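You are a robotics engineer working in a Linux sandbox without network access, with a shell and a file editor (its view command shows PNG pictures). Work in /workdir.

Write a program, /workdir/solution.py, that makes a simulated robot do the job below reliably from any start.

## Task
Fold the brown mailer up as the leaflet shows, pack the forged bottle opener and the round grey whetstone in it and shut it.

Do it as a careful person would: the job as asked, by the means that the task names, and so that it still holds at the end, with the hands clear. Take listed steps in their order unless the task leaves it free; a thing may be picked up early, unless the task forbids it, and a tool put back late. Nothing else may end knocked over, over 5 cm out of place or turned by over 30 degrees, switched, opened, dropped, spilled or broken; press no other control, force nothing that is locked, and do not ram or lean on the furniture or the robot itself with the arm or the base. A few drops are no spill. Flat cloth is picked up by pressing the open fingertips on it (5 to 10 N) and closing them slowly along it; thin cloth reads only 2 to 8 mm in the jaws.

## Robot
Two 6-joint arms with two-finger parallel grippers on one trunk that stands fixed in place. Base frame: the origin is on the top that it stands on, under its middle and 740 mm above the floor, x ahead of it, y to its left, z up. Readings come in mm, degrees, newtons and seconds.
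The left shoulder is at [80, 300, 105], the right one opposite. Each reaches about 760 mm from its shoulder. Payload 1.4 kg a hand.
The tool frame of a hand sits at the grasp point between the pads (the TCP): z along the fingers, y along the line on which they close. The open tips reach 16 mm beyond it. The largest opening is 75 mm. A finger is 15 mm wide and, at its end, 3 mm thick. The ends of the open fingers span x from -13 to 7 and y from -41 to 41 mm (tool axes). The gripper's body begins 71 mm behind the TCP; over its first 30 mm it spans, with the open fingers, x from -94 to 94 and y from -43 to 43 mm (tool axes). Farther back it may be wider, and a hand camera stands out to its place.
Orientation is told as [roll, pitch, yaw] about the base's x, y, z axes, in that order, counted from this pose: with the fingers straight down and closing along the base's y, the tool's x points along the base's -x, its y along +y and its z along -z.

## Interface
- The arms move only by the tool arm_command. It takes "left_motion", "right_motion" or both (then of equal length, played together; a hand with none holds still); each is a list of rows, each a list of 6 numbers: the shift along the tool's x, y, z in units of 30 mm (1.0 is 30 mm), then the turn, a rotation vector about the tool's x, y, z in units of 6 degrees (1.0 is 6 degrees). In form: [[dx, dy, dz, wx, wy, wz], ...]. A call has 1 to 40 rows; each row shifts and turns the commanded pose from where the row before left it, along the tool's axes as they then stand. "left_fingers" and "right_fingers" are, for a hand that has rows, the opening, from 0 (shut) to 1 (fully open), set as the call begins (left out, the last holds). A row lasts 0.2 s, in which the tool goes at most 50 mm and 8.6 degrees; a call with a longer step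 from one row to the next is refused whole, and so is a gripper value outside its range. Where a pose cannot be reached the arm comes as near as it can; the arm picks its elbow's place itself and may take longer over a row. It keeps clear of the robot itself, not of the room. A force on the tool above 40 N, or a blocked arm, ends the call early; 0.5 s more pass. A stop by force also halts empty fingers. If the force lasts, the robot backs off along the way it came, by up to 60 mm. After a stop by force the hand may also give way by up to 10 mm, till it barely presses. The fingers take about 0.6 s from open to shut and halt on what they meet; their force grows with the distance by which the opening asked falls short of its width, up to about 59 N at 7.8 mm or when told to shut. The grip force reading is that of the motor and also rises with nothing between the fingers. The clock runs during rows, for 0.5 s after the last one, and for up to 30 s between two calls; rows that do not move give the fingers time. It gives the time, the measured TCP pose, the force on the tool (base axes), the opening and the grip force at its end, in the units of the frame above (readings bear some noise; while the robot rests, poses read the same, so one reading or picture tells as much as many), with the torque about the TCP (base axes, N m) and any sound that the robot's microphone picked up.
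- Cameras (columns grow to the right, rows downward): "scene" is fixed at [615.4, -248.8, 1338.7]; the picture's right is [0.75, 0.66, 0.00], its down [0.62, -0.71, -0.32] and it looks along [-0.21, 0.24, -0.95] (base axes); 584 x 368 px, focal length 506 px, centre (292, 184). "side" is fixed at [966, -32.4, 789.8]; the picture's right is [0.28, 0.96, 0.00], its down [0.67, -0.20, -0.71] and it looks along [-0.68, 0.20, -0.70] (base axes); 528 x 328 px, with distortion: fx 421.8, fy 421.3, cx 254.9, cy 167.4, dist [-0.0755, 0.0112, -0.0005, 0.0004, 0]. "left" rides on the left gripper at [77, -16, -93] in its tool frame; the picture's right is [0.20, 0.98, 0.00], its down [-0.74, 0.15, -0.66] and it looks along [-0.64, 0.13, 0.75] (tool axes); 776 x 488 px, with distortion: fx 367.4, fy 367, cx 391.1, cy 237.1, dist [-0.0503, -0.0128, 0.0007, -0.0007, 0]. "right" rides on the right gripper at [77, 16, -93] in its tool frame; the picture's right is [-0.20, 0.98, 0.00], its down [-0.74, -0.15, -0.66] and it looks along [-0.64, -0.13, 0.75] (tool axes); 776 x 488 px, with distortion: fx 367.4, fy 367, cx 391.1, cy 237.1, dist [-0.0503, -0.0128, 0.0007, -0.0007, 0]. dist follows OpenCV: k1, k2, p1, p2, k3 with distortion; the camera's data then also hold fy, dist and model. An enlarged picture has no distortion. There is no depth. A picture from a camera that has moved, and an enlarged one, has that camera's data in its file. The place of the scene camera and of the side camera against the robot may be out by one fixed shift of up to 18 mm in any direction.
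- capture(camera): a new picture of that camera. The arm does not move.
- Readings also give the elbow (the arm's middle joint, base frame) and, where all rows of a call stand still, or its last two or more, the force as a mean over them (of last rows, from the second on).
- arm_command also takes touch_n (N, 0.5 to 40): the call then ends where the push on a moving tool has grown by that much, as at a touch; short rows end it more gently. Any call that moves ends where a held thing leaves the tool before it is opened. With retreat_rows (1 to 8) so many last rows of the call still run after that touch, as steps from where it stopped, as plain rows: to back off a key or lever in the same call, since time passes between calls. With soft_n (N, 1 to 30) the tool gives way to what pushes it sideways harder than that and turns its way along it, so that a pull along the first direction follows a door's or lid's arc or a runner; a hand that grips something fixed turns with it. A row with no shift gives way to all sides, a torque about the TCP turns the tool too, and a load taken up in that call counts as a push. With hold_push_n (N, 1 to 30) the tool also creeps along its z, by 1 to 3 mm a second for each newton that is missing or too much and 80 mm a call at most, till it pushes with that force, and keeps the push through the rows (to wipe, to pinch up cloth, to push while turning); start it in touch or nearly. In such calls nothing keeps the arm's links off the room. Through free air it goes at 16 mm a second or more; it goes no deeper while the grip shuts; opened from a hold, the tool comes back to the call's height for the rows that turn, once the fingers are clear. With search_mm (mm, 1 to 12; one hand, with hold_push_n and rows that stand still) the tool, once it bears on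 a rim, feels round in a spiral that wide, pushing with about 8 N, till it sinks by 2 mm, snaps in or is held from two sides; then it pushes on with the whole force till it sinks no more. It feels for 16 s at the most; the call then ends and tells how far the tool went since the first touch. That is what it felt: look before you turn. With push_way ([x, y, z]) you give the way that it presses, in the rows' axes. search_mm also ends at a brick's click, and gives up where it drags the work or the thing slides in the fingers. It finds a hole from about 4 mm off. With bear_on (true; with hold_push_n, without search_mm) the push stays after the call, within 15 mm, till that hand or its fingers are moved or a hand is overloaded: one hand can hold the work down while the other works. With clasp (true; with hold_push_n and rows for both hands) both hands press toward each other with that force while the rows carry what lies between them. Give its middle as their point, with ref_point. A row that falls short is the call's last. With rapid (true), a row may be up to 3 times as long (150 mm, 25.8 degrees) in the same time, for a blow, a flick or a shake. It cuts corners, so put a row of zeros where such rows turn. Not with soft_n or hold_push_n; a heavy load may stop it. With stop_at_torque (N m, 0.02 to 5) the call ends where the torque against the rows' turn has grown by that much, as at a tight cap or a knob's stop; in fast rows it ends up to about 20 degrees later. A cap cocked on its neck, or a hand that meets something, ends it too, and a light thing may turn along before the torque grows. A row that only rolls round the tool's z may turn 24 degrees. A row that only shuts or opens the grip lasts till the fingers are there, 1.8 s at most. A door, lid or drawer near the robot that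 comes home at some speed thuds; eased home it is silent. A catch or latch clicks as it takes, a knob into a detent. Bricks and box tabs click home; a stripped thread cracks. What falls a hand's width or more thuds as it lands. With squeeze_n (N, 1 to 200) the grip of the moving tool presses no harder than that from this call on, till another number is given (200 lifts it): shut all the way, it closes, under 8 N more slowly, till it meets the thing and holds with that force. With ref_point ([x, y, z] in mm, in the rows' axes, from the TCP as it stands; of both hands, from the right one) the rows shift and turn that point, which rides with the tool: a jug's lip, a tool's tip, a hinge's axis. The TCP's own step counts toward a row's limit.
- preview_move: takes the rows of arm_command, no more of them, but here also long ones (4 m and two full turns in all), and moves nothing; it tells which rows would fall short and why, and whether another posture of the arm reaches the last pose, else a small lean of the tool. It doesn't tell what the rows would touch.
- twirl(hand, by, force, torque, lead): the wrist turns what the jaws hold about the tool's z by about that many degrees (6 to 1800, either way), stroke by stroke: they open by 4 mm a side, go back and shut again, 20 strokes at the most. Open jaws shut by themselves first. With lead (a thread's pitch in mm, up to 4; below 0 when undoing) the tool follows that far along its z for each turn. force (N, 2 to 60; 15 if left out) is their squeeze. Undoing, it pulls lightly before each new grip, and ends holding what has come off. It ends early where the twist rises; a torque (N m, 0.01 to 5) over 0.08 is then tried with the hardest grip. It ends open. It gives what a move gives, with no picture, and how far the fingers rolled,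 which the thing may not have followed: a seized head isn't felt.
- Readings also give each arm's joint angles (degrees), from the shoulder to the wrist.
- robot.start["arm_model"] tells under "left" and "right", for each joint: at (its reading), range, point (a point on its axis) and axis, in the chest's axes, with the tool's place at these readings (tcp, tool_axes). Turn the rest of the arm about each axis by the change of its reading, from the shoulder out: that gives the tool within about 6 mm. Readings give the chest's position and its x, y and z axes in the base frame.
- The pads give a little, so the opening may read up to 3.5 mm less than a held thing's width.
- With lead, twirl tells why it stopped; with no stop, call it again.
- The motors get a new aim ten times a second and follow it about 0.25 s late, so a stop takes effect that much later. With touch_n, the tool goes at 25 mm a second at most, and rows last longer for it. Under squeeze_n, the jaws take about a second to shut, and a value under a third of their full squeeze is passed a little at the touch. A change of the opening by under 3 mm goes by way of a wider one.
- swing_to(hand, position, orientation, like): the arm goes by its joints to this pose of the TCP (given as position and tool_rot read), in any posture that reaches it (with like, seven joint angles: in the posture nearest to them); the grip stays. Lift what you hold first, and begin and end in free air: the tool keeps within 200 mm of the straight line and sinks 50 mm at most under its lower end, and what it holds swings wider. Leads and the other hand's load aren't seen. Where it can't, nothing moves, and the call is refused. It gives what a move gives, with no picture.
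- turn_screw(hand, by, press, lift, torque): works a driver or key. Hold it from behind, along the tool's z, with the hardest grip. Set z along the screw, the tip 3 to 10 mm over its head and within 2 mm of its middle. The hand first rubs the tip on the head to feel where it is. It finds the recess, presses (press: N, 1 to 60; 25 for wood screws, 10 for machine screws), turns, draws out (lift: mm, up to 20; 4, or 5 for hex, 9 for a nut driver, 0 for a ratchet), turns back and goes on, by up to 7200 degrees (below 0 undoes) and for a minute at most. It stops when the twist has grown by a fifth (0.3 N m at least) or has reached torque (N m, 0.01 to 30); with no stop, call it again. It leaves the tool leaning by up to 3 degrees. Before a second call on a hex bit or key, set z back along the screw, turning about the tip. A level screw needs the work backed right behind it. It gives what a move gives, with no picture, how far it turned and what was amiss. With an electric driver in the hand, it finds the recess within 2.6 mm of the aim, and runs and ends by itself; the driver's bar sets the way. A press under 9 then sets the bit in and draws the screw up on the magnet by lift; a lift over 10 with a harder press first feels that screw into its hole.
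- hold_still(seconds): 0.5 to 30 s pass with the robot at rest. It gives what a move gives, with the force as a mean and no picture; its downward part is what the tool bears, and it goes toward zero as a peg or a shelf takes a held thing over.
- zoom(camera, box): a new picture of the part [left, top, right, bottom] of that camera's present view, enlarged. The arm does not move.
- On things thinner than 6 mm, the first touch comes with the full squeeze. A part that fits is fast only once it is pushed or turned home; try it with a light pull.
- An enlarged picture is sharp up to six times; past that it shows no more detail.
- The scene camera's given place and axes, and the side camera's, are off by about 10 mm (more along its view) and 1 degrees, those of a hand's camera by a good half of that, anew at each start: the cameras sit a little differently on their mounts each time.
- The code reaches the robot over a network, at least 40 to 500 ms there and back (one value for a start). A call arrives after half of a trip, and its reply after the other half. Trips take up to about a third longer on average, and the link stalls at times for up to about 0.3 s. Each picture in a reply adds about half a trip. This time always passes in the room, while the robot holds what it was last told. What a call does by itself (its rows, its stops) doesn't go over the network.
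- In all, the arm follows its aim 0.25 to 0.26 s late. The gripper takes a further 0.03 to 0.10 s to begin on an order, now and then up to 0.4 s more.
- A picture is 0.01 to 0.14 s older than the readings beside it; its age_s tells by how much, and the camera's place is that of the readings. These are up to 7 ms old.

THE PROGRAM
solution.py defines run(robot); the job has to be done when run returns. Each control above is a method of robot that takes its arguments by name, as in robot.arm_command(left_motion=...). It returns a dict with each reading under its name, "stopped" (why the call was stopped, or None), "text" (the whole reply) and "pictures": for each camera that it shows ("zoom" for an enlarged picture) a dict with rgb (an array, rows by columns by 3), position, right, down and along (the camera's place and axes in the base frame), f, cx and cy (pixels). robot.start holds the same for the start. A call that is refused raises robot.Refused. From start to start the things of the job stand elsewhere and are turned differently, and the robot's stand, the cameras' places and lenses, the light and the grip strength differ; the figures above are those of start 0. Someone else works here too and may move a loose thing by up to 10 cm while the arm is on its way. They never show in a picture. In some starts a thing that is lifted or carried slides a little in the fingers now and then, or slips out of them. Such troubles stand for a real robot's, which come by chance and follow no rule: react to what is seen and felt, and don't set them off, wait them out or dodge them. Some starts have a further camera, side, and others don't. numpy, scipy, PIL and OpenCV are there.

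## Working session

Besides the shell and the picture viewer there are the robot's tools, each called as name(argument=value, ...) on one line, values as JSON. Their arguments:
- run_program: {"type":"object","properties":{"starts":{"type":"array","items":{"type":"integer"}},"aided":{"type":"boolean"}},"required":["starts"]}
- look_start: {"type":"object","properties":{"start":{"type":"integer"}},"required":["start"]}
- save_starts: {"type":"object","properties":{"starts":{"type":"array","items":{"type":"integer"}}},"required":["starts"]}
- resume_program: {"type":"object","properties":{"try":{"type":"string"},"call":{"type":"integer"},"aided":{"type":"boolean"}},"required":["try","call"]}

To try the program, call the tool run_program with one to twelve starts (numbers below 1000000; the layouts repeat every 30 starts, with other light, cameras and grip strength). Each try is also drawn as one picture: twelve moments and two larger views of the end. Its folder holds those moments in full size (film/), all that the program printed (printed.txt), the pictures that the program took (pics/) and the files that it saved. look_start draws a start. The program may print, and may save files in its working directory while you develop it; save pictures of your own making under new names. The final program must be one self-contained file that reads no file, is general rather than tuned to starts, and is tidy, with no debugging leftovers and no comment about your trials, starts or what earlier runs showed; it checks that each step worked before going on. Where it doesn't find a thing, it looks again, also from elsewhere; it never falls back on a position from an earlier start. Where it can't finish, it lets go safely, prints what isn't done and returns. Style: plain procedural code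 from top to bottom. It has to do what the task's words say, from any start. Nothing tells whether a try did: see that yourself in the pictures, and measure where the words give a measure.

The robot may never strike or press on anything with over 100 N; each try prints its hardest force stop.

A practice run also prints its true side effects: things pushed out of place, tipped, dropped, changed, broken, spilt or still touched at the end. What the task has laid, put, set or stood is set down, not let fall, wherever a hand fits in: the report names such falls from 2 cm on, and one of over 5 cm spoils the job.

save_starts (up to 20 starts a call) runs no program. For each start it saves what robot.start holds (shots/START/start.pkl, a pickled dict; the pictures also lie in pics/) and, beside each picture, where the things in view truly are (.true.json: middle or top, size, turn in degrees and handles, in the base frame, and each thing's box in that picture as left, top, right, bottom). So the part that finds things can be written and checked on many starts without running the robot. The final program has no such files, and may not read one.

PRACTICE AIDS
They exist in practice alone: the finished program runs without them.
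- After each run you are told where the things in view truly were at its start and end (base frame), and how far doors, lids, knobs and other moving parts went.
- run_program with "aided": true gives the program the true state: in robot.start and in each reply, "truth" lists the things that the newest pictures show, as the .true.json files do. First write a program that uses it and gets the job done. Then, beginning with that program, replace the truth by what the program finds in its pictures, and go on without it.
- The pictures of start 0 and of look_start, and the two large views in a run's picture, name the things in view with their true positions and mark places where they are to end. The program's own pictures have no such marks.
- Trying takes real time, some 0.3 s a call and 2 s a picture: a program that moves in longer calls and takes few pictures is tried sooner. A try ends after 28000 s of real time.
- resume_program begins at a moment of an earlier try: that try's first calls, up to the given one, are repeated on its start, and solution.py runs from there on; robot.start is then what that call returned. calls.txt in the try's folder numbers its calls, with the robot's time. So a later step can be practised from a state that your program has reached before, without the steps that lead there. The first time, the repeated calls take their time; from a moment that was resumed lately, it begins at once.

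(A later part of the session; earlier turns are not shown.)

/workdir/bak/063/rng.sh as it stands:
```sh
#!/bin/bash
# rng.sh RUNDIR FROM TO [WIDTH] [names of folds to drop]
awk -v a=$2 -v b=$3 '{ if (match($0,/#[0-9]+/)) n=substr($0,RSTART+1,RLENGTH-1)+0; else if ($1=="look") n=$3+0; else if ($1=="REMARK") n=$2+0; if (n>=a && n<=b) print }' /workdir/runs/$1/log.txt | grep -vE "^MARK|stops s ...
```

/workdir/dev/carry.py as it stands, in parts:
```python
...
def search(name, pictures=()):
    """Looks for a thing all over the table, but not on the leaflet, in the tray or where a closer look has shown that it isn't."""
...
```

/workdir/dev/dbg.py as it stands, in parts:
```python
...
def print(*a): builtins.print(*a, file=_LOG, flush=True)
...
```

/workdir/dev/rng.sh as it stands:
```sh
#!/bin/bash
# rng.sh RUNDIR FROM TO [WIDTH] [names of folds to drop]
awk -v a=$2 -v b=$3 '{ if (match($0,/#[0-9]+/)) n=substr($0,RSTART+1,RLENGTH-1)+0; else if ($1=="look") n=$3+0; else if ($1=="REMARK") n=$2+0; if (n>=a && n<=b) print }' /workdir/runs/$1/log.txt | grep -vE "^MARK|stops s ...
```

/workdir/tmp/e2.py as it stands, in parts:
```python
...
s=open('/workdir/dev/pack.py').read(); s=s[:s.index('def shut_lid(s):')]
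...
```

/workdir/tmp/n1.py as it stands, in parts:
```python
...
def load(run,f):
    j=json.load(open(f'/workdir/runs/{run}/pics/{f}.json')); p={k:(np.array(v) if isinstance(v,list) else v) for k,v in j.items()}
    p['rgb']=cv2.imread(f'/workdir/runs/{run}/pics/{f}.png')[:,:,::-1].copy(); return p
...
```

```bash
cd /workdir; ls runs/070_start132/ | tr '\n' ' ' | cut -c1-900; python3 -c "
import cv2,numpy as np
a=[cv2.imread('runs/070_start132/fit_%d.jpg'%n) for n in (249,250,252,257)]
a=[cv2.resize(x,(776,488)) for x in a]
cv2.imwrite('tmp/v.png',np.vstack([np.hstack(a[:2]),np.hstack(a[2:])]))"
```

```text
calls.txt film film.png fit_007.jpg fit_012.jpg fit_034.jpg fit_040.jpg fit_042.jpg fit_043.jpg fit_049.jpg fit_051.jpg fit_052.jpg fit_058.jpg fit_060.jpg fit_061.jpg fit_067.jpg fit_069.jpg fit_070.jpg fit_076.jpg fit_078.jpg fit_079.jpg fit_085.jpg fit_088.jpg fit_090.jpg fit_100.jpg fit_102.jpg fit_109.jpg fit_112.jpg fit_115.jpg fit_129.jpg fit_141.jpg fit_145.jpg fit_150.jpg fit_154.jpg fit_157.jpg fit_160.jpg fit_162.jpg fit_165.jpg fit_169.jpg fit_172.jpg fit_175.jpg fit_177.jpg fit_180.jpg fit_184.jpg fit_189.jpg fit_202.jpg fit_204.jpg fit_249.jpg fit_250.jpg fit_252.jpg fit_257.jpg fit_268.jpg fit_270.jpg fit_314.jpg fit_315.jpg fit_317.jpg fit_322.jpg fit_333.jpg fit_335.jpg fit_358.jpg fit_359.jpg fit_361.jpg fit_366.jpg fit_377.jpg fit_379.jpg log.pkl log.txt pics printed.txt solution.py 
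```

View /workdir/tmp/v.png

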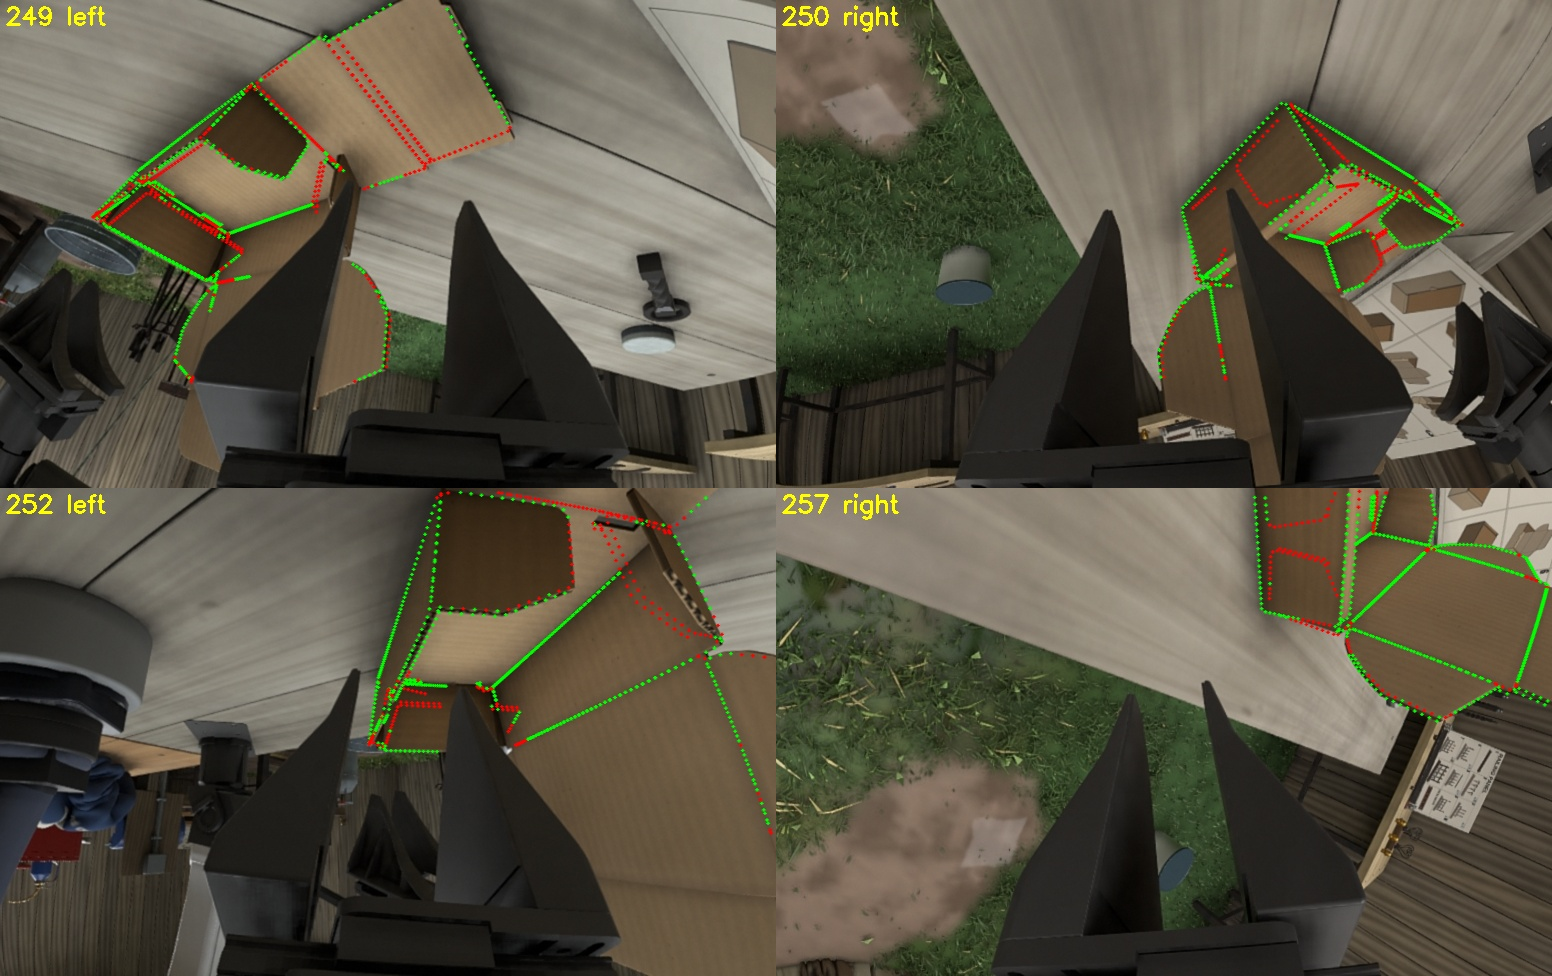

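```bash
cd /workdir; dev/rng.sh 070_start132 222 246 150 "wing|fe|be" | sed -E 's/ (outer|top|inner)-=[-0-9]+//g; s/ outer\+=90//' | grep -v RANGE; dev/rng.sh 070_start132 280 294 150 "wing|fe|be" | sed -E 's/ (outer|top|inner)-=[-0-9]+//g; s/ outer\+=90//'; python3 - <<'EOF'
import pickle
L=pickle.load(open('/workdir/runs/070_start132/log.pkl','rb'))
for l in L:
    if l[0] in (209,213,216,217,218,219,228,235): print(l[0],{t['name'][13:]:t['now'] for t in l[2].get('truth',[]) if t['name'][13:] in('front wall','back wall','right front ear','right back ear')}, l[2]['right_contact_force'], l[2]['right_torque'], l[2]['left_contact_force'])
EOF
```

```text
deeper #222 R [95 -2 43] w28 off [4 1 2] | [254 41 -89] front=82 inner+=92 top+=63 outer+=88
shut #223 R [96 -3 41] w13 off [4 0 0] | [254 46 -89] inner+=113 top+=67
roll #224 R [87 0 47] w9 off [-5 3 6] | [254 54 -89] 4.0 2 inner+=120 top+=60
back #225 R [81 -2 42] w10 off [-6 -2 -5] | [255 61 -90] front=82 inner+=117 top+=63
back #226 R [76 -2 42] w10 off [-11 -2 -5] | [256 66 -90] front=82 inner+=113 top+=66
back #227 R [72 -2 42] w12 off [-15 -2 -5] | [257 71 -91] front=82 inner+=108 top+=72
back #228 R [72 -3 42] w13 off [-15 -3 -5] | [257 72 -92] front=82 inner+=104 top+=77
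deeper #230 R [90 -5 41] w28 off [4 -2 0] | [253 59 -88] inner+=105 top+=74
shut #231 R [90 -9 34] w14 off [4 -6 -7] | [253 53 -88] front=82 inner+=107 top+=73
roll #232 R [86 -5 42] w8 off [0 -2 1] | [254 55 -88] 5.0 2 front=82 inner+=120 top+=60
back #233 R [81 -9 37] w9 off [-5 -4 -5] | [254 60 -89] 3.0 1 front=82 inner+=118 top+=62
back #234 R [76 -11 38] w10 off [-10 -6 -4] | [254 66 -90] 4.0 1 front=82 inner+=115 top+=65
back #235 R [70 -11 39] w11 off [-16 -6 -3] | [255 72 -90] 4.0 2 front=82 back=82 inner+=112 top+=68
back #236 R [67 -11 39] w13 off [-19 -6 -3] | [257 76 -91] 4.0 2 front=82 back=82 inner+=106 top+=74
opened #237 R [89 -6 44] w26 off [3 -1 2] | [255 62 -85] front=82 inner+=106 top+=73
Trouble: the side wall's tabs did not click.
RETRY #237 | [255 62 -85] front=82 inner+=106 top+=73
 again scene [242.2 60.4 -86.6] 0.61490923
shut #280 R [96 -6 43] w11 off [1 0 -2] | [248 38 -89] inner+=114 top+=66
roll #281 R [94 -4 46] w8 off [0 2 2] | [249 37 -89] 4.0 1 inner+=120 top+=59
back #282 R [93 -6 42] w9 off [-1 -2 -5] | [249 38 -89] inner+=119 top+=61
back #283 R [93 -7 42] w10 off [-1 -3 -5] | [249 39 -89] inner+=114 top+=66
back #284 R [92 -8 42] w12 off [-2 -4 -4] | [248 41 -90] inner+=114 top+=66
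back #285 R [91 -9 42] w14 off [-3 -5 -4] | [248 42 -90] inner+=114 top+=66
deeper #287 R [99 -4 40] w28 off [6 -1 -1] | [250 27 -89] 3.0 1 front=82 inner+=94 top+=62 outer+=88
shut #288 R [98 -5 38] w12 off [4 -2 -3] | [250 35 -89] front=82 inner+=113 top+=67
roll #289 R [95 -1 42] w8 off [1 2 1] | [250 37 -88] 4.0 1 inner+=120 top+=59
back #290 R [88 -2 37] w9 off [-7 -1 -5] | [252 44 -89] front=82 inner+=118 top+=61
back #291 R [86 -4 37] w10 off [-9 -2 -5] | [252 47 -89] front=82 inner+=116 top+=64
back #292 R [81 -4 37] w11 off [-13 -3 -5] | [252 52 -90] front=82 inner+=111 top+=69
back #293 R [79 -6 38] w13 off [-15 -4 -5] | [252 55 -91] front=82 inner+=107 top+=73
209 {'right front ear': 88.2, 'right back ear': 89.2} [0.5, -0.3, 2.9] [0.01, 0.03, 0.04] [-1.2, 0.4, 6.6]
213 {'right front ear': 90.9, 'right back ear': 89.4} [0.4, -2.0, 0.2] [0.04, -0.03, -0.02] [-0.7, 1.3, 4.0]
216 {'right front ear': 90.0, 'right back ear': 89.9} [0.3, 0.3, 1.8] [0.2, -0.14, -0.04] [-0.8, 0.3, 3.9]
217 {'right front ear': 90.0, 'right back ear': 90.0} [0.0, -4.8, 4.2] [0.77, -0.08, 0.11] [-0.2, -0.1, 3.8]
218 {'right front ear': 90.0, 'right back ear': 89.9} [-0.4, -3.7, 5.1] [0.8, -0.13, 0.04] [-2.0, 0.5, 3.4]
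219 {'right front ear': 90.0, 'right back ear': 90.0, 'front wall': 82.8} [0.1, -4.3, 5.1] [0.83, 0.01, 0.07] [-0.3, -0.9, 1.8]
228 {'right front ear': 90.1, 'right back ear': 90.1, 'front wall': 82.4} [-1.3, -2.8, 5.1] [0.9, -0.22, 0.2] [0.4, 0.1, 0.5]
235 {'right front ear': 90.0, 'right back ear': 90.0, 'front wall': 82.3, 'back wall': 82.1} [0.1, -3.1, 5.9] [1.01, 0.05, 0.13] [0.2, -0.3, 0.8]
```

```bash
cd /workdir; grep -c "^deeper" runs/0[5-7]*/log.txt | grep -v ":0" | tr '\n' ' '; echo; cat > tmp/s2.py <<'EOF'
import sys,glob,re
for r in sys.argv[1:]:
  for d in sorted(glob.glob('/workdir/runs/%s_*'%r)):
    T=open(d+'/log.txt').read().split('\n')
    i=[k for k,l in enumerate(T) if l.startswith('MARK pressed-')]
    if not i: continue
    out=[]
    for l in T[i[0]-1:]:
        if l.startswith(('opened','RETRY')): break
        m=re.match(r'(caught again|shut|roll|back|deeper) #\d+ t\d+ [LR] \[([^\]]*)\] w(\d+) off \[([^\]]*)\]',l)
        if m:
            top=re.search(r'top-=(\d+)',l)
            out.append('%s(%s w%s t%s)'%(m[1][0],m[2].split()[2],m[3],top[1]))
        if 'click' in l: out.append('CLICK')
    print(d[-3:],' '.join(out[:12]))
EOF
python3 tmp/s2.py 070 068; dev/rng.sh 070_start136 100 240 150 | grep -v "RANGE" | head -60
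```

```text
runs/066_start82/log.txt:1 runs/068_start94/log.txt:4 runs/070_start132/log.txt:4 
120 s(47 w17 t75) r(47 w10 t61) r(47 w9 t60) b(43 w11 t72) CLICK b(43 w13 t80)
121 s(54 w17 t72) r(52 w11 t67) r(51 w9 t61) b(48 w12 t74) CLICK b(47 w14 t82)
123 s(51 w18 t79) r(52 w10 t62) r(51 w9 t60) b(48 w11 t70) b(47 w13 t79) CLICK b(46 w14 t81)
125 s(53 w17 t82) r(49 w10 t68) r(48 w9 t62) b(45 w11 t74) CLICK b(45 w12 t81)
128 s(51 w19 t86) r(52 w11 t66) r(51 w9 t60) b(48 w11 t72) CLICK b(47 w13 t81)
130 s(51 w18 t77) r(50 w10 t63) r(48 w9 t60) b(45 w11 t72) CLICK b(45 w13 t81)
133 s(52 w19 t87) r(52 w11 t68) r(52 w9 t62) b(48 w11 t75) CLICK b(47 w13 t82)
138 s(42 w20 t85) r(41 w11 t64) r(42 w9 t60) b(40 w12 t72) CLICK b(39 w14 t80)
t69 s(53 w17 t73) r(52 w11 t61) r(50 w9 t60) b(48 w12 t74) CLICK b(47 w14 t80)
t97 s(55 w13 t69) r(53 w10 t60) r(52 w9 t60) b(48 w12 t74) CLICK b(47 w14 t80)
101 s(52 w19 t79) r(53 w11 t62) r(50 w9 t60) b(47 w12 t74) CLICK b(46 w13 t82)
104 s(53 w15 t70) r(51 w10 t61) r(49 w9 t60) b(45 w12 t73) CLICK b(45 w13 t80)
107 s(52 w18 t80) r(50 w11 t66) r(49 w9 t60) b(47 w11 t73) CLICK b(46 w13 t81)
112 s(50 w16 t75) r(50 w10 t62) r(48 w9 t60) b(46 w11 t70) b(45 w12 t78) CLICK b(45 w14 t80)
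119 s(49 w17 t72) r(45 w11 t63) r(45 w9 t60) b(44 w12 t74) CLICK b(43 w13 t81)
t97 s(49 w13 t69) r(49 w10 t60) r(49 w9 t60) b(45 w12 t73) CLICK b(45 w14 t80)
t99 s(50 w18 t77) r(50 w11 t60) r(49 w9 t60) b(47 w12 t71) CLICK b(46 w13 t80)
 look left 101 289 0.63 [238.8 52.1 156.1] 
 look right 102 535 0.80 [239.5 51.7 156.1] 
 look left 108 654 0.84 [235.8 55. 187.5] 
slid #108 | [228 54 -173] 
 look left 110 332 0.66 [235.6 55.2 187.5] 
 look right 111 685 0.83 [236.5 55. 187.6] 
 look left 117 579 0.85 [218.3 48.7 214.5] 
slid #117 | [211 48 -146] 
 look left 119 414 0.76 [218.1 48.8 214.5] 
 look right 120 731 0.87 [219.2 49.1 214.7] 
 look left 126 675 0.75 [184.5 18.8 266.2] 
slid #126 | [178 17 -94] 
 look right 128 611 0.93 [185.6 19. 266.6] 
 look left 129 622 0.87 [185.9 18.8 266.5] 
 look right 135 526 0.91 [222.4 8.4 -90.8] 
slid #135 | [214 6 -91] 
DONE slide the mailer into place #135 | [214 6 -91] 
 look right 138 619 0.86 [221.9 8.2 -90.9] front=-0(1)
 look right 140 518 0.79 [221.9 8.2 -90.9] front=-0(1)
 touched -0.1 2.2 0.6
 landed -2.5 #144 R [49 -83 2] w74 off [4 -5 2] | [214 6 -91] 
 pinched 70.4 #145 R [49 -79 1] w64 off [4 -3 1] | [213 6 -91] 
 pinched 70.4 #146 R [52 -80 -2] w64 off [7 -4 -2] | [213 6 -91] 
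 rolled 65.6 #147 R [50 -68 17] w44 off [5 -5 -9] | [213 6 -91] front=9
 look right 150 369 0.79 [222.9 7.1 -89.5] front=9(1)
 look right 152 506 0.79 [222.7 7.2 -89.6] front=8(1)
 landed -2.7 #153 R [53 -85 1] w75 off [8 -7 1] | [218 6 -90] front=9
 pinched 69.4 #154 R [53 -80 1] w62 off [8 -5 1] | [217 6 -91] front=9
 pinched 69.4 #155 R [56 -82 -2] w60 off [11 -7 -2] | [217 6 -91] front=9
 rolled 64.8 #156 R [53 -74 20] w55 off [8 -8 -2] | [217 6 -91] front=52
 look right 159 333 0.66 [222.7 7.1 -89.1] front=22(1)
prised #159 R [49 -65 41] w74 off [1 -5 -2] | [219 6 -90] front=22
DONE lift the front wall #159 | [219 6 -90] front=22
 look left 162 508 0.76 [225. 7.9 -90.4] 
 look right 165 282 0.44 [225.5 7.1 -90.1] front=22(1)
met #166 R [19 -86 13] w40 off [1 -1 -2] | [219 6 -90] front=22
drawn #167 R [17 -74 35] w40 off [1 -2 -1] | [219 6 -90] front=41
drawn #168 R [21 -44 56] w40 off [-4 -8 2] | [220 6 -90] front=76
gripped #174 R [23 -59 33] w3 off [-2 -1 0] | [219 6 -90] front=79
gripped #175 R [23 -59 33] w3 off [-2 -1 0] | [219 6 -90] front=79
nearer #177 R [22 -46 34] w3 off [-3 5 1] | [190 4 -90] front=90
 look left 179 623 0.74 [195.9 6.3 -91.1] 
cranked #181 R [25 80 129] w3 off [0 -19 -1] L [-50 85 4] w0 off [0 3 2] | [245 3 -90] 54.0 92 front=32 back=92
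left #182 R [25 81 129] w3 off [0 -18 -1] | [246 3 -90] 54.0 92 front=31 back=92
over #183 R [25 109 124] w3 off [0 -13 4] | [260 2 -91] 52.0 106 front=23 back=106
over #184 R [23 141 106] w3 off [-2 -1 2] | [277 2 -91] 44.0 126 front=6 back=126
over #185 R [23 153 91] w3 off [-2 -5 3] | [279 2 -91] 38.0 137 back=136
over #186 R [24 159 86] w3 off [-1 -7 9] | [281 2 -91] 37.0 140 back=138 
flat #188 R [19 -54 41] w3 off [-6 -3 8] | [186 10 -90] 5.0 4 front=89 back=71
 look left 191 519 0.68 [225.2 6.9 -89.1] back=71(0) lid=0(2)
free #194 | [218 3 -88] front=43 back=71
 look right 195 539 0.59 [227. 5.4 -88.6] front=44(1) back=71(1)
free #195 | [218 3 -88] front=43 back=71
over #197 R [14 -7 33] w40 off [-2 -9 -3] | [220 2 -87] front=134 back=71
 look right 200 404 0.55 [227.9 6.1 -88.5] front=81(0)
front #200 R [8 -61 87] w40 off [1 -5 -1] | [220 2 -87] front=80 back=71
DONE raise the front and back walls #202 | [220 2 -87] 
 look left 204 403 0.72 [228.9 5.1 -86.8] 
 look right 207 518 0.61 [228.8 2.1 -86.6] front=82(1) front ear+=-1(1)
swept #208 R [73 -38 27] w0 off [1 -6 0] | [220 2 -87] front=70 fe+=142 back=71
```

```bash
cd /workdir; ls; ls dev; wc -l dev/*.py; ls runs | tail -20
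```

```text
bak
dev
pics
runs
shots
solution.py
start0
tmp
an.py
arm.py
build.py
carry.py
clear.py
dbg.py
dry.py
e1.py
e10.py
e11.py
e12.py
e13.py
e14.py
e15.py
e16.py
e17.py
e18.py
e19.py
e2.py
e20.py
e21.py
e22.py
e23.py
e24.py
e25.py
e26.py
e27.py
e28.py
e29.py
e3.py
e30.py
e31.py
e32.py
e33.py
e34.py
e35.py
e36.py
e4.py
e5.py
e6.py
e7.py
e8.py
e9.py
find.py
fit.py
fit_old.py
fold.py
ft.py
head.py
job.py
kin.py
last.sh
lib0.py
lid.sh
ll.sh
logs.sh
lp.sh
main.py
model.py
model_old.py
opt.py
ov.sh
pack.py
rep.py
rl.py
rng.sh
see.py
selfc.py
selffit.py
sheet.py
side.sh
sides.sh
sim.py
tidy.py
util.py
vt.py
where.py
wrap.py
    12 dev/an.py
   253 dev/arm.py
    28 dev/build.py
   457 dev/carry.py
    34 dev/clear.py
    56 dev/dbg.py
    29 dev/dry.py
    22 dev/e1.py
    16 dev/e10.py
     4 dev/e11.py
     7 dev/e12.py
    15 dev/e13.py
    45 dev/e14.py
    26 dev/e15.py
     6 dev/e16.py
     5 dev/e17.py
    20 dev/e18.py
    11 dev/e19.py
    17 dev/e2.py
     6 dev/e20.py
    22 dev/e21.py
    22 dev/e22.py
    11 dev/e23.py
     4 dev/e24.py
    10 dev/e25.py
    17 dev/e26.py
    15 dev/e27.py
     6 dev/e28.py
    32 dev/e29.py
    17 dev/e3.py
     6 dev/e30.py
     5 dev/e31.py
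     2 dev/e32.py
     8 dev/e33.py
     6 dev/e34.py
     6 dev/e35.py
     7 dev/e36.py
    30 dev/e4.py
    15 dev/e5.py
    13 dev/e6.py
    16 dev/e7.py
    21 dev/e8.py
    17 dev/e9.py
   133 dev/find.py
   137 dev/fit.py
   100 dev/fit_old.py
   350 dev/fold.py
    43 dev/ft.py
     6 dev/head.py
   248 dev/job.py
    24 dev/kin.py
    98 dev/lib0.py
   104 dev/main.py
   128 dev/model.py
   133 dev/model_old.py
    37 dev/opt.py
   171 dev/pack.py
    12 dev/rep.py
    12 dev/rl.py
   143 dev/see.py
    20 dev/selfc.py
    48 dev/selffit.py
     9 dev/sheet.py
   160 dev/sim.py
    36 dev/tidy.py
    27 dev/util.py
    24 dev/vt.py
     8 dev/where.py
    24 dev/wrap.py
  3612 total
068_start112
068_start115
068_start119
068_start94
068_start96
068_start97
068_start99
069_start94
070_start120
070_start121
070_start123
070_start125
070_start128
070_start130
070_start132
070_start133
070_start136
070_start138
070_start69
070_start97
```

```bash
cd /workdir; cat dev/fold.py
```

```text
def porch(s, camera=45):
    """Where the hand on side s waits and looks, clear of the flaps."""
    return pose([190 * s, -5, 95], posed(s, 18, -8, camera))


def withdraw(s, shift, *way, end=True):
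    """Takes a hand off the card by a shift, then along that way to its porch."""
    hand = HAND[s]
    place, axes = hand_pose(hand)
    ease = [pose(place, axes, push=-3 * UP), pose(place + 3 * UP, axes)] if state["extra"][hand].any() else []
    move(hand, ease + [pose(place + shift, axes), *way] + [porch(s)] * end, step=25, turn=8)


def hold(s, place, axes, force=16, way=(), up=70, loose=None, opening=0, slant=(0, 0, 0)):
    """Presses the mailer on the table with a hand's fingertips."""
    place = np.array(place, float)
    move(HAND[s], [*way, pose(place + up * UP, axes), pose(place + 22 * UP, axes)], opening, step=25, turn=8)
    doubt(3, 1.5)
    look(HAND[s], loose)
    move(HAND[s], [pose(place + 5 * UP, axes), pose(place - UP, axes)] + [pose(place - UP, axes, push=k * force * (slant - UP)) for k in (0.4, 0.7, 1)], step=8)


def behind_front(angle, out, push=0.0, away=0.0, up=0.0, opening=40, x=25):
    """The right hand's nearer finger on the front wall: at its edge while it is low, then on its outer face."""
    axes = spin(X, 15) @ posed(1, out, 0, 0)
    depth = np.clip(58.6 * np.sin(np.radians(angle)) - 4, 4, 15) if angle < 75 else 0
    inset = np.interp(angle, (75, 95, 120, 140), (14, 11, 11, 14), left=0)
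    place = on_panel("front", {"front": angle}, x, inset - 111.1)[0]
    point = [0, -np.sign(axes[1, 1]) * opening / 2, 16 - depth]
    return pose(place - away * Y + up * UP, axes, point, push * spin(-X, angle - 90 if angle > 90 else -(90 - angle) / 3) @ Y)


def grasp_front():
    """Draws the front wall upright and takes it between the right hand's fingers."""
    angle = fold("front")
    move("right", [behind_front(angle, 30, away=12, up=60), behind_front(angle, 30, away=12, up=14)], 40)
    doubt(2, 1)
    see("right", {"front": 5})
    angle = fold("front")
    move("right", [behind_front(angle, 30, away=9), behind_front(angle, 30, 1)], step=6); say("met", "right")
    for angles in (np.arange(angle, 50, 8), (54, 64, 74, 88)):
        move("right", [behind_front(a, 24 + a / 4, 2.5) for a in angles], step=6); say("drawn", "right")
    for opening in (33, 26, 19, 12):
        move("right", [behind_front(88, 46, opening=opening)], opening)
    move("right", [cranked(0, -10)], step=10)
    for squeeze in (7, 200):
        grip("right", 0, squeeze); say("gripped", "right")
    if width("right") < 1:
        raise Stuck("the front wall is not between the fingers")
    state["folds"]["front"] = 80


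def cranked(back, roll, press=0.0, drive=0.0, away=0.0):
    """The right hand on the front wall, with the base swung up about the back crease; it rolls as far as it can."""
    axes = posed(1, 48, 0, 0)
    for short, less in product(range(0, 20, 2), range(25)):
        base, turn = spin(-X, back - short), spin(-X, roll - less)
        place = [25, 52.5, CARD / 2] + base @ Y * -105 + turn @ (32 * UP - away * axes[:, 2])
        waypoint = pose(place, turn @ axes, push=base @ (press * Y + drive * UP))
        if solve("right", waypoint)[2] > 1.5:
            break
    return waypoint


def raise_front():
    """Folds the front wall well past upright with a fingertip, so that it stays standing."""
    def behind(angle, push=0.0, away=0.0, up=0.0):
        return behind_front(angle, 34, push, away, up, x=16)

    angle = fold("front")
    move("right", [behind(angle, away=12, up=40), behind(angle, away=8)], 40)
    move("right", [behind(a, 2 if a < 70 else 2.8) for a in np.arange(angle, 130, 10)] + [behind(142, 4)], step=10); say("over", "right"); shot("front", (500, -100, 200))
    call("hold_still", seconds=12)
    move("right", [behind(a) for a in (125, 100, 70)] + [behind(70, away=6, up=40)], step=15)
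    state["folds"]["front"] = 78
    confirm("right", "front", 58, {}); say("front", "right")


def hold_floor(**options):
    """The left hand presses two fingertips on the floor, slanting toward the front wall."""
    hold(-1, [-54, 22, CARD], posed(-1, 34, 0, 0), 20, up=90, opening=30, slant=-0.16 * Y, **options)


def raise_back():
    """Creases the back wall: with it flat on the table, the base is swung right over it by the front wall."""
    withdraw(-1, [-20, 20, 30], end=False)
    state["belief"][:3] = BENCH - [40, 0, 0]
    move("right", [cranked(0, 4, 0, -1)], step=10); say("nearer", "right")
    state["folds"]["front"] = 94
    doubt(4, 2)
    hold(-1, [-50, 82, CARD], posed(-1, 33, 28, 8), 16, up=30)
    move("right", [cranked(back, 4 + back / 5, back / 18, 0.5 + back / 40) for back in range(8, 109, 10)], step=14); say("cranked", "right", "left"); shot("cranked", (500, -100, 200))
    withdraw(-1, [-25, 22, 15], pose([-215, 140, 80], posed(-1, 30, 15, 8)), pose([-260, 110, 130], posed(-1, 25, 0, 8)), end=False); say("left", "right")
    for back, roll in ((120, 32), (132, 39), (143, 45)):
        move("right", [cranked(back, roll, 5, back / 32)], step=12); say("over", "right")
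    move("right", [cranked(150, 45, 5, 7)], step=12); say("over", "right")
    call("hold_still", seconds=25)
    move("right", [cranked(back, 4 + back / 4.5) for back in (126, 110, 90, 70, 50, 30, 15, 0)], step=16); say("flat", "right"); shot("flat", (500, -100, 200))
    state["folds"]["back"] = 72


def raise_walls():
    travel({HAND[s]: [porch(s)] for s in HAND}, {"left": 0})
    if fold("back") < 55:
        hold(-1, [0, 25, CARD], posed(-1, 34, 12, 0), 13)
        grasp_front()
        raise_back()
    else:
        hold_floor()
        grasp_front()
        withdraw(-1, [-20, 0, 70])
    state["belief"][:3] = BENCH
    move("right", [cranked(0, -10, 0, -1)], step=10)
    state["folds"]["front"] = 80
    doubt(6, 2)
    hold_floor(way=[porch(-1)], loose={"back": 8, "lid": 4})
    grip("right", 30)
    move("right", [cranked(0, -12, away=65)]); say("free")
    state["folds"]["front"] = 45
    confirm("right", "back", 55, {"front": 10}); say("free"); shot("free", (500, -100, 200))
    raise_front()
    withdraw(-1, [-20, 0, 70])
    move("right", [porch(1)], step=25, turn=8)


def fold_ear(s, wall):
    """Sweeps an ear far round with a fingertip, so that it stays turned in."""
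    hand, name, sy = HAND[s], wall + " ear" + TAG[s], 1 if wall == "back" else -1
    stance = {"front": [(42, -13, 110), (44, -13, 110), (46, -13, 110), (48, -13, 112), (48, -13, 115)],
              "back": [(60, 0, 80), (58, -10, 95), (54, -18, 112), (50, -25, 125), (45, -28, 133)]}[wall]

    def behind(angle, off=3.0, push=0.0, shift=(0, 0, 0)):
        place, panel = on_panel(name, {name: angle}, s * 129, sy * 74.5, off)
        axes = posed(s, *[np.interp(angle, (0, 35, 70, 105, 140), values) for values in zip(*stance)])
        return pose(place + np.array(shift) * [s, 1, 1], axes, push=push * panel[:, 2])

    move(hand, [pose([195 * s, sy * 45, 70], behind(0)[1]), behind(0, 18, 0, (42, 0, 26))], 0, step=25, turn=8)
    doubt(2, 1)
    see(hand, {wall: 4, name: 4})
    move(hand, [behind(0, 16)] + [behind(a, 3, 1.2) for a in range(0, 131, 15)] + [behind(142, 3, 1.6)], step=12, rest=15); say("swept", hand); shot(name, (400 * s, -200, 300))
    move(hand, [behind(a, 4) for a in (125, 100, 75)] + [behind(60, 10), behind(60, 14, 0, (30, 0, 25))], step=14)
    state["folds"][name] = 78
    confirm(hand, name, 62, {wall: 6}); say("ear", hand)


def fold_ears(s):
    hold(-s, [-12 * s, 0, CARD], posed(-s, 32, -4, 0), up=90)
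    for wall in ("front", "back"):
        if fold(wall + " ear" + TAG[s]) < 62:
            fold_ear(s, wall)
    move(HAND[s], [porch(s)], step=25, turn=8)
    withdraw(-s, [-35 * s, 0, 85])


def on_wall(s, tip=0.0, press=0.0, away=0.0):
    """The hand on side s with the front wall between its fingers, and the mailer tipped toward that side."""
    axes = spin(X, 90 - fold("front")) @ posed(s, 33, 0, 0)
    place = on_panel("front", {}, 38 * s, -84.5, -CARD / 2)[0] - away * axes[:, 2]
    edge, turn = X * 99 * s, spin(s * Y, tip)
    return pose(edge + turn @ (place - edge), turn @ axes, push=-press * UP)


def grasp_wall(s, least, aside=0):
    """The hand on side s takes the front wall, holds it at least that steep, and slides the mailer
    to its stand, or that far along its length from there."""
    hand = HAND[s]
    move(hand, [pose([110 * s, -60, 120], posed(s, 30, -8, 10)), on_wall(s, away=58)], 36, step=25, turn=8)
    doubt(3, 1.5)
    see(hand, {"front": 8})
    move(hand, [on_wall(s)], step=10)
    grip(hand, 0); say("holding", hand)
    if not 1 < width(hand) < 8:
        raise Stuck("the front wall is not between the fingers")
    state["folds"]["front"] = max(fold("front"), least)
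    state["belief"][:3] = STAND - [0, aside, 0]
    move(hand, [on_wall(s, press=1)], step=10, turn=3)
    follow(hand, on_wall(s)[0][0])
    doubt(4, 2)


def let_go_wall(s, *angles):
    """Takes the strain off the front wall, lets it back to these angles and opens the fingers."""
    for angle in (fold("front"), *angles):
        state["folds"]["front"] = angle
        move(HAND[s], [on_wall(s)], rest=1)
    grip(HAND[s], 20)
    move(HAND[s], [on_wall(s, away=60)], step=15)


def follow(hand, x):
    """The mailer has gone along its length with this hand, which is at x on it."""
    state["belief"][:2] += (hand_pose(hand)[0][0] - x) * box_frame()[1][:2, 0]


def press_ears(s):
    """Presses both ears on side s down with the two fingertips, which holds the front and back walls upright.
    Meanwhile the other hand lets its flap up a little, so that the ears on that side get under it."""
    hand, other, ears = HAND[s], HAND[-s], {"front ear" + TAG[s]: -1, "back ear" + TAG[s]: 1}
    loose = {"front": 4, "back": 3, **dict.fromkeys(ears, 8)}
    place, axes = hand_pose(other)
    easing = [(state["goal"][other], state["extra"][other])] + trace(other, [pose(place + [-4 * s, 0, 18], axes)], 6, 6)

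    def astride(walls, up=0.0, force=0.0):
        front, back = (on_panel(name, walls, 132.2 * s, 99.4 * sy, -CARD / 2)[0] for name, sy in ears.items())
        across = unit(back - front)
        axes = pointing(np.cross(across, np.cross(posed(s, 25, 0, 0)[:, 2], across)), s * np.cross(across, UP))
        return pose((front + back) / 2 + up * UP, axes, push=-force * UP), np.linalg.norm(back - front) - 3

    for _ in range(3):
        for up in (50, 14):
            waypoint, opening = astride({}, up)
            move(hand, [waypoint], opening)
            doubt(2, 1)
            look(hand, loose)
        waypoint, opening = astride({})
        move(hand, [astride({}, 5)[0], waypoint, astride({}, 0, 5)[0]], opening, step=5); say("landed", hand)
        play({other: easing}); say("eased", hand, other)
        for t in (0.5, 1):
            waypoint, opening = astride({name: fold(name) + t * (goal - fold(name)) for name, goal in zip(loose, (93, 93, 90, 90))}, 0, 7)
            move(hand, [waypoint], opening, step=3, squeeze_n=8); say("pressed", hand)
        play({other: easing[::-1]}); say("caught again", hand, other)
        _, behind, above = hand_pose(hand)[0] - hand_goal(hand)
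        if behind < 7 and above > -7:
            state["folds"].update(front=90, back=90)
            return
        lift(hand, by=45)
    raise Stuck("the fingers slid off the ears")


def over_side(s, at, outer, curl, out, front, opening, push=0.0, off=2.0):
    """The hand on side s with its inner fingertip on the side flap, that far from the mailer's middle;
    with an opening below zero it is the outer fingertip."""
    tag, top = TAG[s], min(curl * 0.5, 60)
    folds = {"outer" + tag: outer, "top" + tag: top, "inner" + tag: curl - top}
    place, panel = on_panel(("outer" if at < 160 else "inner") + tag, folds, at * s, -5, off)
    axes = posed(s, out, -front, 90)
    return pose(place, axes, TIP + Y * np.sign(-s * axes[0, 1]) * opening / 2, push * panel[:, 2])


def lift_flat_side(s):
    """One hand tips the mailer, so that the other gets a finger under the side flap and raises it. Gives the way over the top."""
    hand, holder = HAND[s], HAND[-s]
    start, before = over_side(s, 153, 33, 0, 50, 0, 24), hand_pose(holder)[0][0]
    move(holder, [on_wall(-s, tip=23)], turn=4); say("tipped", holder)
    move(hand, [pose([215 * s, -5, 45], *start[1:3]), start], step=15); shot("under", (0, -500, 200))
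    move(holder, [on_wall(-s), on_wall(-s, press=16)], turn=4); say("lowered", hand, holder); shot("lowered", (0, -500, 200))
    follow(holder, before)
    rows = ((153, 48, 0, 48, 2), (153, 62, 0, 45, 5), (153, 76, 0, 42, 8))
    move(hand, [over_side(s, *row, 24, 1.5) for row in rows], step=8); say("raised", hand); shot("raised", (0, -500, 200))
    rows = ((170, 80, 6, 38, 11), (184, 88, 22, 34, 14), (194, 92, 46, 32, 16), (194, 94, 70, 28, 21), (194, 94, 96, 26, 26))
    return [over_side(s, *row, 60, 1.2) for row in rows] + [over_side(s, 194, 92, 102, 24, 27, 48, 1.5)]


def lift_creased_side(s):
    """Raises a side flap that is curled already, with the outer finger. Gives the way over the top."""
    move(HAND[-s], [on_wall(-s, press=16)])
    way = [over_side(s, 138, 50, 0, 50, 4, -72, off=14)] + [over_side(s, 138, outer, 0, 48, 8, -72, 1) for outer in (52, 64, 76)]
    move(HAND[s], [pose([200 * s, -5, 45], *way[0][1:3]), *way], 72, step=9); say("raised", HAND[s]); shot("raised", (0, -500, 200))
    return [over_side(s, 138, 91, 0, *row, 1.5) for row in ((48, 10, -60), (38, 18, -60), (30, 25, -60), (28, 27, -48))]


def raise_side(s):
    """One hand holds the front wall, while the other sweeps the side flap up and over the ears and keeps it there."""
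    hand, holder = HAND[s], HAND[-s]
    grasp_wall(-s, 77 if s == 1 else 83, -s * 30)
    move(hand, [pose([250 * s, 5, 80], posed(s, 42, 0, 90))], 24, step=25, turn=8)
    look(hand, {"back": 5}); say("shifted", hand, holder)
    *way, last = lift_creased_side(s) if fold("top" + TAG[s]) + fold("inner" + TAG[s]) > 50 else lift_flat_side(s)
    state["folds"]["front"] = 92
    move(holder, [on_wall(-s, press=16)])
    move(hand, way, 60, step=9); say("over", hand, holder); shot("over", (0, -500, 200))
    if s * (hand_pose(hand)[0] - hand_goal(hand))[0] > 14:
        raise Stuck("the finger did not get under the side flap")
    move(hand, [last], 48, step=8); say("caught", hand, holder)
    let_go_wall(-s, 83)
    state["folds"].update({name + TAG[s]: angle for name, angle in (("outer", 88), ("top", 70), ("inner", 32), ("front ear", 90), ("back ear", 90))})
    shot("caught", (200, -500, 200)); mark("over" + TAG[s])


def roll_side(s):
    """Pinches the inner side wall down over the ears. Rolling the shut fingers outward lifts its tabs
    over the floor; rolling them inward drives the tabs into their slots."""
    hand, tag = HAND[s], TAG[s]

    def rolled(out, force=0.0, up=0.0):
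        return pose(place + up * UP, posed(s, out, -27, 90), push=-force * UP)

    state["clicks"] = 0
    for curl, out, opening in ((116, 19, 41), (132, 8, 35), (146, -4, 30), (152, -13, 27)):
        move(hand, [over_side(s, 192, 90, curl, out, 27, opening, off=0)], opening, step=8, rest=1, squeeze_n=30); say("pinch", hand); fine(tag)
        follow(hand, hand_goal(hand)[0])
    place = hand_pose(hand)[0] + 3 * s * X + 2 * UP
    for again in range(3):
        if again:
            move(hand, [rolled(-13)], 28, rest=1)
            place = np.array([place[0] - s, -3, 41])
            move(hand, [rolled(-13)], step=4); say("deeper", hand); fine(tag)
        move(hand, [rolled(-13, 3 * again)], 0, rest=2); say("shut", hand); fine(tag)
        for out in (-7, -2, 3, 8, 13):
            move(hand, [rolled(out)], turn=1); say("roll", hand); fine(tag)
            if width(hand) < 9.7:
                break
        if width(hand) < 7.5:
            raise Stuck("the side wall is not between the fingers")
        place = hand_pose(hand)[0]
        for out in (-9, -13, -17, -21):
            move(hand, [rolled(out, 8)], turn=1); say("back", hand); fine(tag)
            if state["clicks"] > 1:
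                break
        if state["clicks"]:
            break
    move(hand, [rolled(-8)], 26, rest=1, squeeze_n=200); say("opened", hand); fine(tag)
    if not state["clicks"]:
        raise Stuck("the side wall's tabs did not click")
    state["locked"].add(s)
    state["folds"].update({name + tag: 90 for name in ("outer", "top", "inner", "front ear", "back ear")}, front=84, back=85)
    mark("rolled" + tag)
    follow(hand, 95.5 * s + hand_pose(hand)[0][0] - place[0])


def square_side(s):
    """Presses the top of a locked side wall level."""
    hand, axes = HAND[s], posed(s, 0, -27, 90)
    move(hand, [pose([94 * s, -5, 76], axes)], step=10)
    for x in (94 * s, 91.5 * s):
        move(hand, [pose([x, -5, 71], axes)], 0, rest=2)
        move(hand, [pose([x, -5, 62], axes, push=-force * UP) for force in (0, 6, 11, 15)], step=4); say("home", hand); fine(TAG[s])
        lift(hand, by=8)


def close_side(s):
    """Folds a side flap up, over the ears and down, till its two tabs click into the floor."""
    if s in state["locked"]:
        return
    raise_side(s)
    kept = state["belief"][:3].copy()
    if s == 1:
        press_ears(-s)
    else:
        hold(-s, [-95 * s, -18, 62], posed(-s, 43, -16, 90), 12, up=50)
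    state["belief"][:3] = kept
    mark("pressed" + TAG[s])
    roll_side(s)
    square_side(s)
    withdraw(s, [15 * s, -10, 40])
    withdraw(-s, [-10 * s, 0, 40])
    doubt(5, 2)
    see(HAND[s], {"front": 6, "back": 6}); say("side"); shot("side", (0, -500, 300)); fine(TAG[s])
```

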